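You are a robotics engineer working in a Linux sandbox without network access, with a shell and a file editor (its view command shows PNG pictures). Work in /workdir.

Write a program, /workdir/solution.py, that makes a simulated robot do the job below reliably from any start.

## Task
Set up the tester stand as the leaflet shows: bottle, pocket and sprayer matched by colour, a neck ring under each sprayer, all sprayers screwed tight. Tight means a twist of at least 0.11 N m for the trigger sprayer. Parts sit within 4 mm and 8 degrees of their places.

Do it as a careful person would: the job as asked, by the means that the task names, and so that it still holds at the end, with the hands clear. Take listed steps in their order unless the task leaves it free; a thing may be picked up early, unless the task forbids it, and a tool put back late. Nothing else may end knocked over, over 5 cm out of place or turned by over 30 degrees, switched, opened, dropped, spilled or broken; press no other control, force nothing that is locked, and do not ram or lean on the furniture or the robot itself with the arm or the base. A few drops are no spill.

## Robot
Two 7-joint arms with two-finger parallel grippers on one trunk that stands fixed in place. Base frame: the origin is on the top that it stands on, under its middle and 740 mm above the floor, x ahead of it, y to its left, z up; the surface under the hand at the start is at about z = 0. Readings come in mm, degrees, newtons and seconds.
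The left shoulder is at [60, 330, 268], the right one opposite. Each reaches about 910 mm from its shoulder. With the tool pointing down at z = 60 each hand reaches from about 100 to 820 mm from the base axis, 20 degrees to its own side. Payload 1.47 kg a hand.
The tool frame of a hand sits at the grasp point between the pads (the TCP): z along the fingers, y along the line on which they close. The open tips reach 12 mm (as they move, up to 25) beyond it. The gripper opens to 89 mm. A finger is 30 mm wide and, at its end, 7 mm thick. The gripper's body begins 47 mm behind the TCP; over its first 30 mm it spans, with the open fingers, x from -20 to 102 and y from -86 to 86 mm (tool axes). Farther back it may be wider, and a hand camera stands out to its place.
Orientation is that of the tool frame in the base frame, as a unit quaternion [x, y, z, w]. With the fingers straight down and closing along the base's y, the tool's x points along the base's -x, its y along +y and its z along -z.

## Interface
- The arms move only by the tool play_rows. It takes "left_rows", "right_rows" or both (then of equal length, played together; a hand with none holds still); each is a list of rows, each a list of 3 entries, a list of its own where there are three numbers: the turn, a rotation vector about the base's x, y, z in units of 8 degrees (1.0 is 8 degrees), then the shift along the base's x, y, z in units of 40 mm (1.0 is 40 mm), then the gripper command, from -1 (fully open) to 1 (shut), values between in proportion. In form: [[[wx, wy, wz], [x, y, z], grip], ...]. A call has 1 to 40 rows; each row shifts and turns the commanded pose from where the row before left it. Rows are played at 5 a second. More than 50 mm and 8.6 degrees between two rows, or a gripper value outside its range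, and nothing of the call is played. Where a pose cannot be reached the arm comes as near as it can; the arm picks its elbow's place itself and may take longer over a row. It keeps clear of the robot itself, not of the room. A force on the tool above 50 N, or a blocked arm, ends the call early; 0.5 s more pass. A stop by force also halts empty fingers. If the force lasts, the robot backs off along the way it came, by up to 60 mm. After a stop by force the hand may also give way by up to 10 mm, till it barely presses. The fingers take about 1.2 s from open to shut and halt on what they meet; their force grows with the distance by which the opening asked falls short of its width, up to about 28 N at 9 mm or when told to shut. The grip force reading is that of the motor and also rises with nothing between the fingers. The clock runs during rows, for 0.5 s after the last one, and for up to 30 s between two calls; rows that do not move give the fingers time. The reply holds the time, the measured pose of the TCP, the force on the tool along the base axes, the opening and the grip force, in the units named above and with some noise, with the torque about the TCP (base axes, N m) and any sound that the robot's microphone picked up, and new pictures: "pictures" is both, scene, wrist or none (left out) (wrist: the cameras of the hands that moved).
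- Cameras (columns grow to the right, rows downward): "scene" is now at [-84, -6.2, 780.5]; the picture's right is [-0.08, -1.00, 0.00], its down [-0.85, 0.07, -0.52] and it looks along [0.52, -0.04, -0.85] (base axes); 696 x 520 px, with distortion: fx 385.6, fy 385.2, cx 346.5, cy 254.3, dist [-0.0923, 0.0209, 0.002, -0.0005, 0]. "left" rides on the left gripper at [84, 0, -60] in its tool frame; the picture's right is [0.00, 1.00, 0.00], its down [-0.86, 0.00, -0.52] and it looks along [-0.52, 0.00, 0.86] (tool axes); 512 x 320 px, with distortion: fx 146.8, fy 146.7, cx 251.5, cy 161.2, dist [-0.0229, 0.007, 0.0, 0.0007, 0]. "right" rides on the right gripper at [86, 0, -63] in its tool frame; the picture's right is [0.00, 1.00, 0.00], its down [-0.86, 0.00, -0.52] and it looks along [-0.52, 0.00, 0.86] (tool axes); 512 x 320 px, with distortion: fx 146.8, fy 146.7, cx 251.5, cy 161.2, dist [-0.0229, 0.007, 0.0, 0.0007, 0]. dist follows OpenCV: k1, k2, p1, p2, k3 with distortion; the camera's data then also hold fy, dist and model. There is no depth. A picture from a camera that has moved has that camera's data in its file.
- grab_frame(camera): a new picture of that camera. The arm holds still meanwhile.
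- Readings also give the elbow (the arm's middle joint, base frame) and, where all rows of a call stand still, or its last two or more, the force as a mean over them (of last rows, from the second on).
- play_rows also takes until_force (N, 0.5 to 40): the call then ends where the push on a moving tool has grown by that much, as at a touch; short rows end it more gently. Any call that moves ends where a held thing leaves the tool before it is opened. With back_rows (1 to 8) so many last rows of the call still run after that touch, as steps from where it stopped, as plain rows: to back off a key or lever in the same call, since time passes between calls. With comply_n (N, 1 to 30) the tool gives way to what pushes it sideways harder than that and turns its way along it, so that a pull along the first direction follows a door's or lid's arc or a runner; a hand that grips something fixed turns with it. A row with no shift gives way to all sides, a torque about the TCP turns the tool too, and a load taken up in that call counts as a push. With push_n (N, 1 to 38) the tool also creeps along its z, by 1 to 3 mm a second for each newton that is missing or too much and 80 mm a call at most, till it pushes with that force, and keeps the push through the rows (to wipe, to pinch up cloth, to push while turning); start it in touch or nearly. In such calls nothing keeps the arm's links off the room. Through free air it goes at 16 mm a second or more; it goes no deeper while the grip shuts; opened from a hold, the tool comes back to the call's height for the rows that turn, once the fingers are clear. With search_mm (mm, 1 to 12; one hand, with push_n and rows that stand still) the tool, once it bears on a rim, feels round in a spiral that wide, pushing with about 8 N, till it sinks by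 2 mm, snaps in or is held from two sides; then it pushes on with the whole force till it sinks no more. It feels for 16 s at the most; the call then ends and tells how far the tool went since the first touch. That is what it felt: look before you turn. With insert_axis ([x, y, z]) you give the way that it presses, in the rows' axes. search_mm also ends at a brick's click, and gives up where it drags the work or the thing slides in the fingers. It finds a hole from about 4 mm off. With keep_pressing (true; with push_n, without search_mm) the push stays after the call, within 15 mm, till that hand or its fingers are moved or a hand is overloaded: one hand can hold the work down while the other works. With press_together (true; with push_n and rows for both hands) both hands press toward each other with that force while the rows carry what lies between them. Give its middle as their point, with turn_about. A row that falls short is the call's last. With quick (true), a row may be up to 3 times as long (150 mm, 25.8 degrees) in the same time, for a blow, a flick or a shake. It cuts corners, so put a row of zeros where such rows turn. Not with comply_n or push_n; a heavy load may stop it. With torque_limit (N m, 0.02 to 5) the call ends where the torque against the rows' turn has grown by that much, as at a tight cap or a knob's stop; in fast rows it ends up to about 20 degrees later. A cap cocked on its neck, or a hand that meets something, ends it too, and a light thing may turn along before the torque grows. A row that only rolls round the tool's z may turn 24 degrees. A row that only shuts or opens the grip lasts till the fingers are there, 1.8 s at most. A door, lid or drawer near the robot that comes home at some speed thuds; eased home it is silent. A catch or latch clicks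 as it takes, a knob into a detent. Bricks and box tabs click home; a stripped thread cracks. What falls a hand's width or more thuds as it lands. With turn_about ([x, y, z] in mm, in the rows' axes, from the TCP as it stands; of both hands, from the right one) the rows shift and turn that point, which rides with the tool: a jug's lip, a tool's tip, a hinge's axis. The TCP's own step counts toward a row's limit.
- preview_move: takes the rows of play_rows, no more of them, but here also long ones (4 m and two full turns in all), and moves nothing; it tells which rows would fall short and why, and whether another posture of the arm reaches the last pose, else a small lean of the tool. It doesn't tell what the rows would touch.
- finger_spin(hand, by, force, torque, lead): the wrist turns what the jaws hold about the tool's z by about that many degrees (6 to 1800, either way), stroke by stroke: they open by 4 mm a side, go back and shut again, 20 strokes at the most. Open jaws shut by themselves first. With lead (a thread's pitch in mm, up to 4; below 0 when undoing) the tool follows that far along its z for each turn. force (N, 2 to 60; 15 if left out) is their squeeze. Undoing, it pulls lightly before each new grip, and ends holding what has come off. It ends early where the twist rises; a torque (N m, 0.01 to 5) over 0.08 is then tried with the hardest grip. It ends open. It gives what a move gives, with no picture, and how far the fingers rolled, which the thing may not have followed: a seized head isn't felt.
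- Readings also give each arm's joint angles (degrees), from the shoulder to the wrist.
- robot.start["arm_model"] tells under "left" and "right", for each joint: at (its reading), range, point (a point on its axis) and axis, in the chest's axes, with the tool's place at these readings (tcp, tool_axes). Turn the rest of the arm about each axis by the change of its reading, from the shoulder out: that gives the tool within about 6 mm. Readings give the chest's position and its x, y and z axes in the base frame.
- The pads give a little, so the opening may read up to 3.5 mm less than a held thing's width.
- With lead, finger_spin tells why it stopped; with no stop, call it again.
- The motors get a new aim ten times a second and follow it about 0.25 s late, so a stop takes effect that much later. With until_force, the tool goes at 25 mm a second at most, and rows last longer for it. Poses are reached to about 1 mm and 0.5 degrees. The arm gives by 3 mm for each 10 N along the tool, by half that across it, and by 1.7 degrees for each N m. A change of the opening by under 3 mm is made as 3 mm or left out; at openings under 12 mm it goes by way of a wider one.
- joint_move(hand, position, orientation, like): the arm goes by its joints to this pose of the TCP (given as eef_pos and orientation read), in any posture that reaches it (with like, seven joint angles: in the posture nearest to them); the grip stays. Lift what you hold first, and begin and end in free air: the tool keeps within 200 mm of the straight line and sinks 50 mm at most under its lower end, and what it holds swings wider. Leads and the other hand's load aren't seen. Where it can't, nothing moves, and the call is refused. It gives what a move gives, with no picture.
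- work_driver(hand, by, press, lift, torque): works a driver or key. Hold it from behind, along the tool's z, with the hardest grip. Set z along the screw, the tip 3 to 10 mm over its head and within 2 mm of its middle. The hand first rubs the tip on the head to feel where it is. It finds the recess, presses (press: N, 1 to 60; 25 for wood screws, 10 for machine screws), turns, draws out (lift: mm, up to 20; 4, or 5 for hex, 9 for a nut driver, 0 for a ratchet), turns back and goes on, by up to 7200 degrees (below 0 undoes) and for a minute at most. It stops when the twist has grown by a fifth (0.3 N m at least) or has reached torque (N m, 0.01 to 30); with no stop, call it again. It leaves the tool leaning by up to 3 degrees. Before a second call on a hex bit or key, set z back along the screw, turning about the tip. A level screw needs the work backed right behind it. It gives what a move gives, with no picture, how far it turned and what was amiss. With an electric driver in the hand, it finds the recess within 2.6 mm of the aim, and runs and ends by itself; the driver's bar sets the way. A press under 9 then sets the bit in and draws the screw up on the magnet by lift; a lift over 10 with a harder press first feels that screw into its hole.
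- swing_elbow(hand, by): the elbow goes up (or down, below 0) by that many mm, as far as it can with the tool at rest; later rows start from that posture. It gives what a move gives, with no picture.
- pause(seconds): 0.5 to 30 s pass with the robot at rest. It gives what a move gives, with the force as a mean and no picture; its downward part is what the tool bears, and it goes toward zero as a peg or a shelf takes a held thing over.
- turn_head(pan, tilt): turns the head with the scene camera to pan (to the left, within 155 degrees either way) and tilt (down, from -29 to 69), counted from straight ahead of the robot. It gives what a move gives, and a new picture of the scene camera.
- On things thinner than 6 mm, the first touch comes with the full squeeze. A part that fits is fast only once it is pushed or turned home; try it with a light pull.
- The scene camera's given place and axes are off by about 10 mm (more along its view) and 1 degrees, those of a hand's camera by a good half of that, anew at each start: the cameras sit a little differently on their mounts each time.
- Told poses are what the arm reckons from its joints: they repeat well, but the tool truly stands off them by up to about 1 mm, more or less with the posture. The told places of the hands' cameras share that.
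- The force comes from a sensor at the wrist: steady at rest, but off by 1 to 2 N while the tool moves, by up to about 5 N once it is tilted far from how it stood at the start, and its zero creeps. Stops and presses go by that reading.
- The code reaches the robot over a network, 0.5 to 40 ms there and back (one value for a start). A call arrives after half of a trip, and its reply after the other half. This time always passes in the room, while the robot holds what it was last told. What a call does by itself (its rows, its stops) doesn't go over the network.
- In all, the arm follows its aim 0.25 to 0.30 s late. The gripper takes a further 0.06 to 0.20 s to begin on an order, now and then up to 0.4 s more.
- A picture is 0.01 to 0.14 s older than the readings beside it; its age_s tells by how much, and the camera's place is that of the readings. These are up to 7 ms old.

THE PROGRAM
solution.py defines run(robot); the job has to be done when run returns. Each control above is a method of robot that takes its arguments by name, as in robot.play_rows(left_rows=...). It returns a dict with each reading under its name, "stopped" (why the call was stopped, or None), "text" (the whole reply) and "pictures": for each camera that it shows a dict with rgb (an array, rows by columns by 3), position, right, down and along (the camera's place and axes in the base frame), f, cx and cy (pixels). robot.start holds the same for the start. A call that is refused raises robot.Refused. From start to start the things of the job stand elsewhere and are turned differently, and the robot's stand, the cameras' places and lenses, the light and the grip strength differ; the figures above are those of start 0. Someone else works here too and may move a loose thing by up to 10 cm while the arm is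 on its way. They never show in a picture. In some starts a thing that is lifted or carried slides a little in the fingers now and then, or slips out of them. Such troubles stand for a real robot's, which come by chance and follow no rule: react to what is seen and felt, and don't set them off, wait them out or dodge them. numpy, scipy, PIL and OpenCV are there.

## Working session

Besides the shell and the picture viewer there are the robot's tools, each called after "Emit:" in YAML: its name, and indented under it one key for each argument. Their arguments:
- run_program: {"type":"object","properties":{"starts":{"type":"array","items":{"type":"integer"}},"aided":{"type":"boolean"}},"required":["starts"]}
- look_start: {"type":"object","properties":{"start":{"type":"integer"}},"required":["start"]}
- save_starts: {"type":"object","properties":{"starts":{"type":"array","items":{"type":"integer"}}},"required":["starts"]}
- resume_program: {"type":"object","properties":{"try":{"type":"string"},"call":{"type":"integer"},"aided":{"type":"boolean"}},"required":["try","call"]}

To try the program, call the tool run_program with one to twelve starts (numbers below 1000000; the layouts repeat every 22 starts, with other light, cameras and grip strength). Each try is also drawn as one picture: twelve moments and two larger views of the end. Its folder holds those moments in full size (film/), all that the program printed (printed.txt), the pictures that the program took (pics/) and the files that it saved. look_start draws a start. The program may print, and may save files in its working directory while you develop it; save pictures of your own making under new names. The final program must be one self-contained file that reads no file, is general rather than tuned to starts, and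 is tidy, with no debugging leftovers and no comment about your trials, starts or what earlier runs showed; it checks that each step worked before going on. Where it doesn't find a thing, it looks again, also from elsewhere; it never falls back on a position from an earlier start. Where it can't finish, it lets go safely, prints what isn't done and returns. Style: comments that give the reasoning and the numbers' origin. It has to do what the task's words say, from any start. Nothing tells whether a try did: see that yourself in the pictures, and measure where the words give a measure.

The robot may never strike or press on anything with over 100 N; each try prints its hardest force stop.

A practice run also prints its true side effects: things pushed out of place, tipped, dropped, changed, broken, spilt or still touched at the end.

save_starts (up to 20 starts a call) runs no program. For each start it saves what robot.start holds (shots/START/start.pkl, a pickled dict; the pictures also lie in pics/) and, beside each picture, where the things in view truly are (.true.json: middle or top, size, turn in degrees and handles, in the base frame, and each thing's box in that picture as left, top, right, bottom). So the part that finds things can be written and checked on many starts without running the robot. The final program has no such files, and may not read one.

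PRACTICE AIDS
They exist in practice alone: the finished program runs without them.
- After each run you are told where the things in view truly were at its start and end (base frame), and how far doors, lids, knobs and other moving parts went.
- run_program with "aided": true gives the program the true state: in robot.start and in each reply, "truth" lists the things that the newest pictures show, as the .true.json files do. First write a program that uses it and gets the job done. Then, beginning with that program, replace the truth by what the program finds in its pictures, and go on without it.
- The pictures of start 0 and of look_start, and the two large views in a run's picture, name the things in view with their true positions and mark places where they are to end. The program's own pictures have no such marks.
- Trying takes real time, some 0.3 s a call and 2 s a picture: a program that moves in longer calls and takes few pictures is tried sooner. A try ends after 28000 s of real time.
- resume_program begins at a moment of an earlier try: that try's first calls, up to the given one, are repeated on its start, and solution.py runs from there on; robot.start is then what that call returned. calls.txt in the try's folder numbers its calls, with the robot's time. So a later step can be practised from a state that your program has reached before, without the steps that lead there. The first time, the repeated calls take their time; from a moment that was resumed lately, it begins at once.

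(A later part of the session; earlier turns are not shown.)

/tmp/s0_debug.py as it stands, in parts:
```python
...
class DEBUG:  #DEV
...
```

View /workdir/dev/rec0.png

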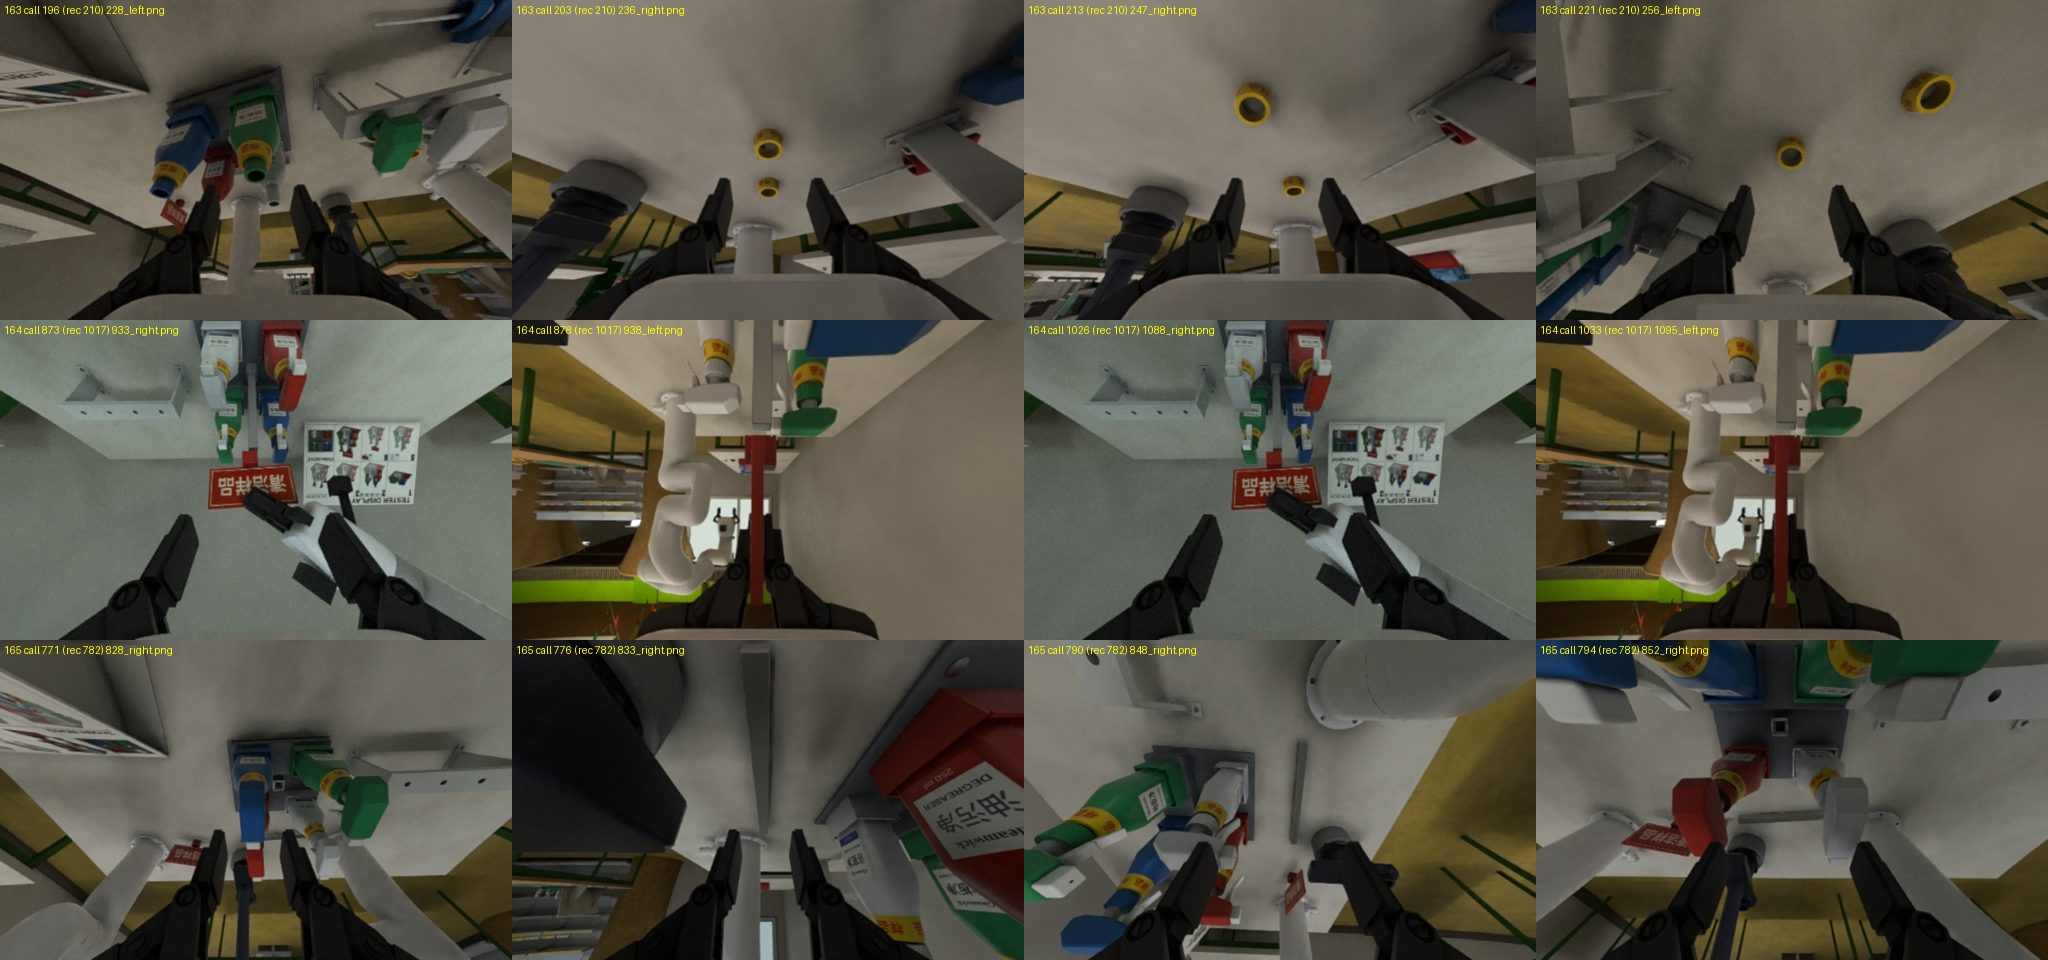

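View /workdir/dev/rec1.png

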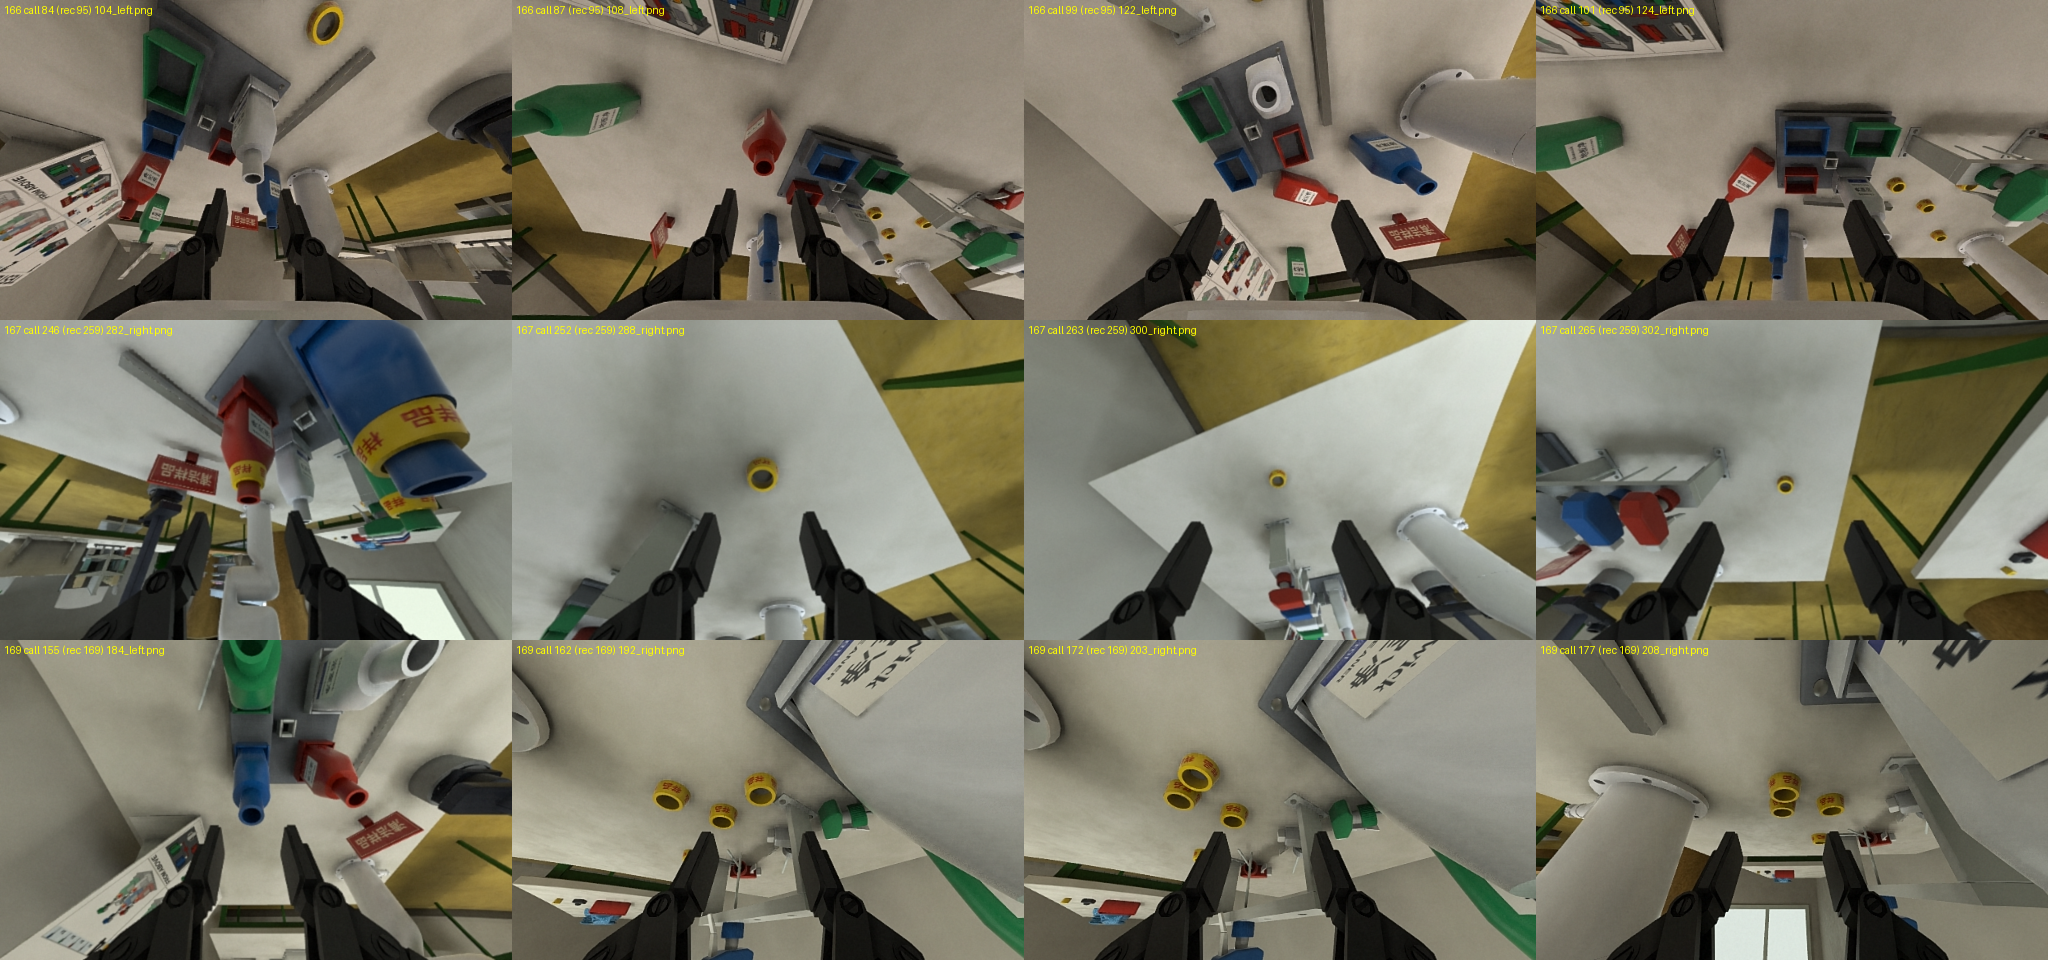

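View /workdir/dev/rec2.png

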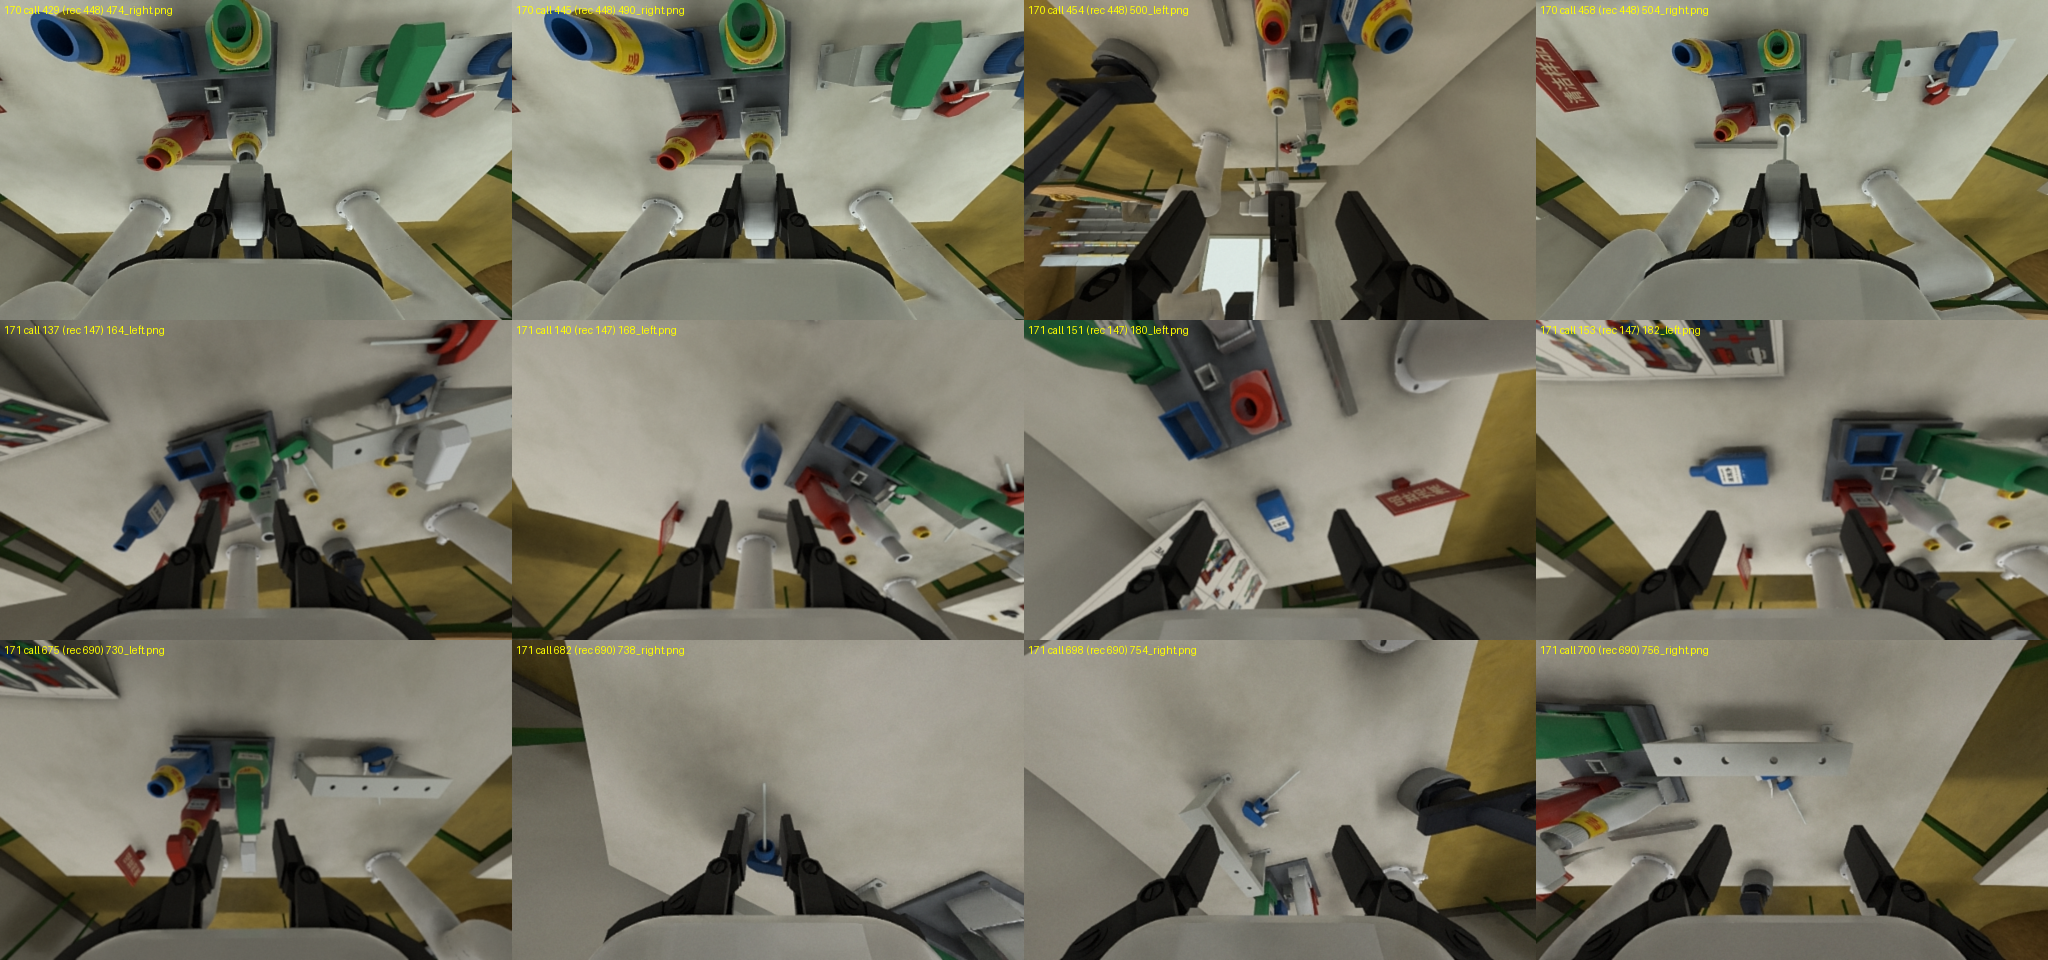

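```bash
cd /workdir; python - <<'E'
import glob
# pauses after the last sign pick, per final/unaided or debug run: number of presses at the sign
for d in sorted(glob.glob('runs/0[45]*_start*')):
    try: calls=[l.split() for l in open(d+'/calls.txt')]
    except Exception: continue
    st=int(d.split('start')[1]); g=[i for i,l in enumerate(calls) if l[3]=='grab_frame']
    if len(g)<50: continue
    n=sum(l[3]=='pause' for l in calls[g[-2]:g[-1]])
    if n>4 or st%22==10: print(d,'layout',st%22,'pauses in last insertion',n,'presses',(n-4)/8)
E
for d in runs/*_start{10,32,76,98,120,142}; do [ -f $d/printed.txt ] && grep -q "pick sign" $d/printed.txt && { echo == $d; sed -n '/pick sign/,$p' $d/printed.txt | cut -c1-200 | head -30; }; done 2>/dev/null | tail -90
```

```text
runs/041_start76 layout 10 pauses in last insertion 4 presses 0.0
runs/042_start76 layout 10 pauses in last insertion 4 presses 0.0
runs/047_start98 layout 10 pauses in last insertion 4 presses 0.0
runs/048_start98 layout 10 pauses in last insertion 4 presses 0.0
runs/049_start96 layout 8 pauses in last insertion 20 presses 2.0
runs/050_start120 layout 10 pauses in last insertion 4 presses 0.0
runs/053_start142 layout 10 pauses in last insertion 1 presses -0.375
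runs/055_start157 layout 3 pauses in last insertion 12 presses 1.0
runs/056_start164 layout 10 pauses in last insertion 52 presses 6.0
```

```bash
cd /workdir; python - <<'E'
from PIL import Image,ImageDraw
import glob
d='runs/056_start164/pics/'
ps=sorted(glob.glob(d+'*.png'),key=lambda p:int(p.split('/')[-1].split('_')[0]))[-9:]
print(ps)
W=Image.new('RGB',(1536,1440))
for i,p in enumerate(ps):
    im=Image.open(p).convert('RGB').crop((160,20,352,200)).resize((512,480),Image.BICUBIC); ImageDraw.Draw(im).text((4,4),p.split('/')[-1],fill='yellow'); W.paste(im,(512*(i%3),480*(i//3)))
W.save('dev/tmp_164.png')
E
grep -n "grab_frame" runs/056_start164/calls.txt | tail -10
```

```text
['runs/056_start164/pics/892_left.png', 'runs/056_start164/pics/898_right.png', 'runs/056_start164/pics/901_right.png', 'runs/056_start164/pics/914_left.png', 'runs/056_start164/pics/933_right.png', 'runs/056_start164/pics/938_left.png', 'runs/056_start164/pics/1088_right.png', 'runs/056_start164/pics/1095_left.png', 'runs/056_start164/pics/1184_left.png']
821:821 1490.4 s grab_frame
834:834 1509.8 s grab_frame
840:840 1519.2 s grab_frame
843:843 1522.6 s grab_frame
854:854 1549.4 s grab_frame
873:873 1582.8 s grab_frame
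878:878 1589.7 s grab_frame
1026:1026 1763.1 s grab_frame
1033:1033 1773.1 s grab_frame
1121:1121 1874.5 s grab_frame
```

View /workdir/dev/tmp_164.png

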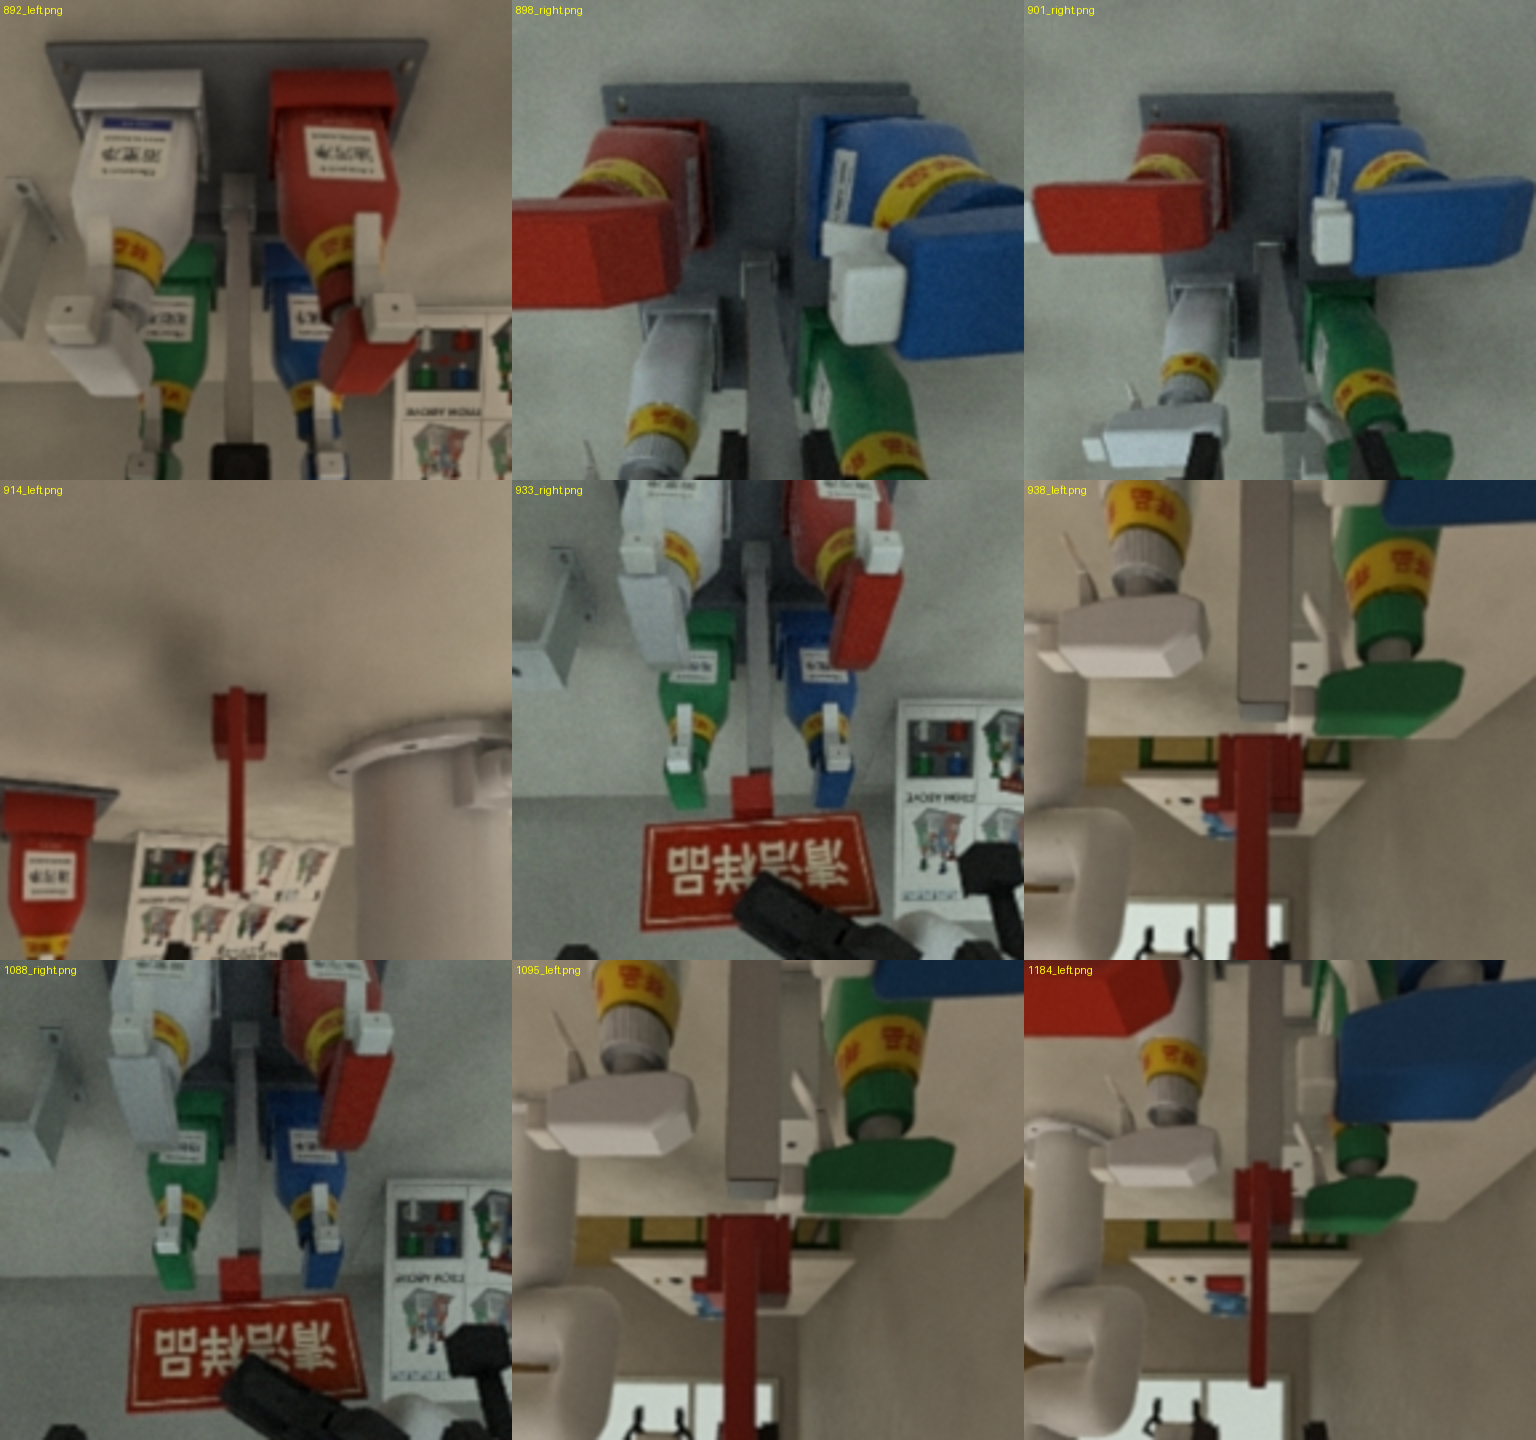

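```bash
cd /workdir; cmp solution.py runs/056_start171/solution.py && cmp solution.py runs/055_start150/solution.py && echo "solution.py is the tested file"; grep -c "DEBUG\|#DEV" solution.py; grep -n "open(\|pickle\|truth" solution.py; grep -n "^import\|^from" solution.py; sed -n 1,22p solution.py
```

```text
solution.py is the tested file
0
11:import collections
12:import contextlib
13:import functools
14:import itertools
15:import math
17:import cv2
18:import numpy as np
19:from scipy.spatial import cKDTree
20:from scipy.spatial.distance import cdist
21:from scipy.spatial.transform import Rotation
"""Sets up the tester stand in the leaflet's order: bottles, neck rings, sprayers, post, sign.

There is no depth, so each thing is known by a model of its shape. It is found by sliding that model
through the colours of several pictures, and measured by fitting its outline to their edges. The same
models keep the arms clear of everything. A thing is looked at again just before it is gripped, as it
may have been moved, and in the fingers over its place, as it may have slid. The last of each way is
made by touch. What lies so that it cannot be placed in one grasp is handed to the other hand.

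Lengths are in mm, angles in degrees, forces in N and torques in N m. A pose is a 4 x 4 matrix.
"""
import collections
import contextlib
import functools
import itertools
import math

import cv2
import numpy as np
from scipy.spatial import cKDTree
from scipy.spatial.distance import cdist
from scipy.spatial.transform import Rotation
```

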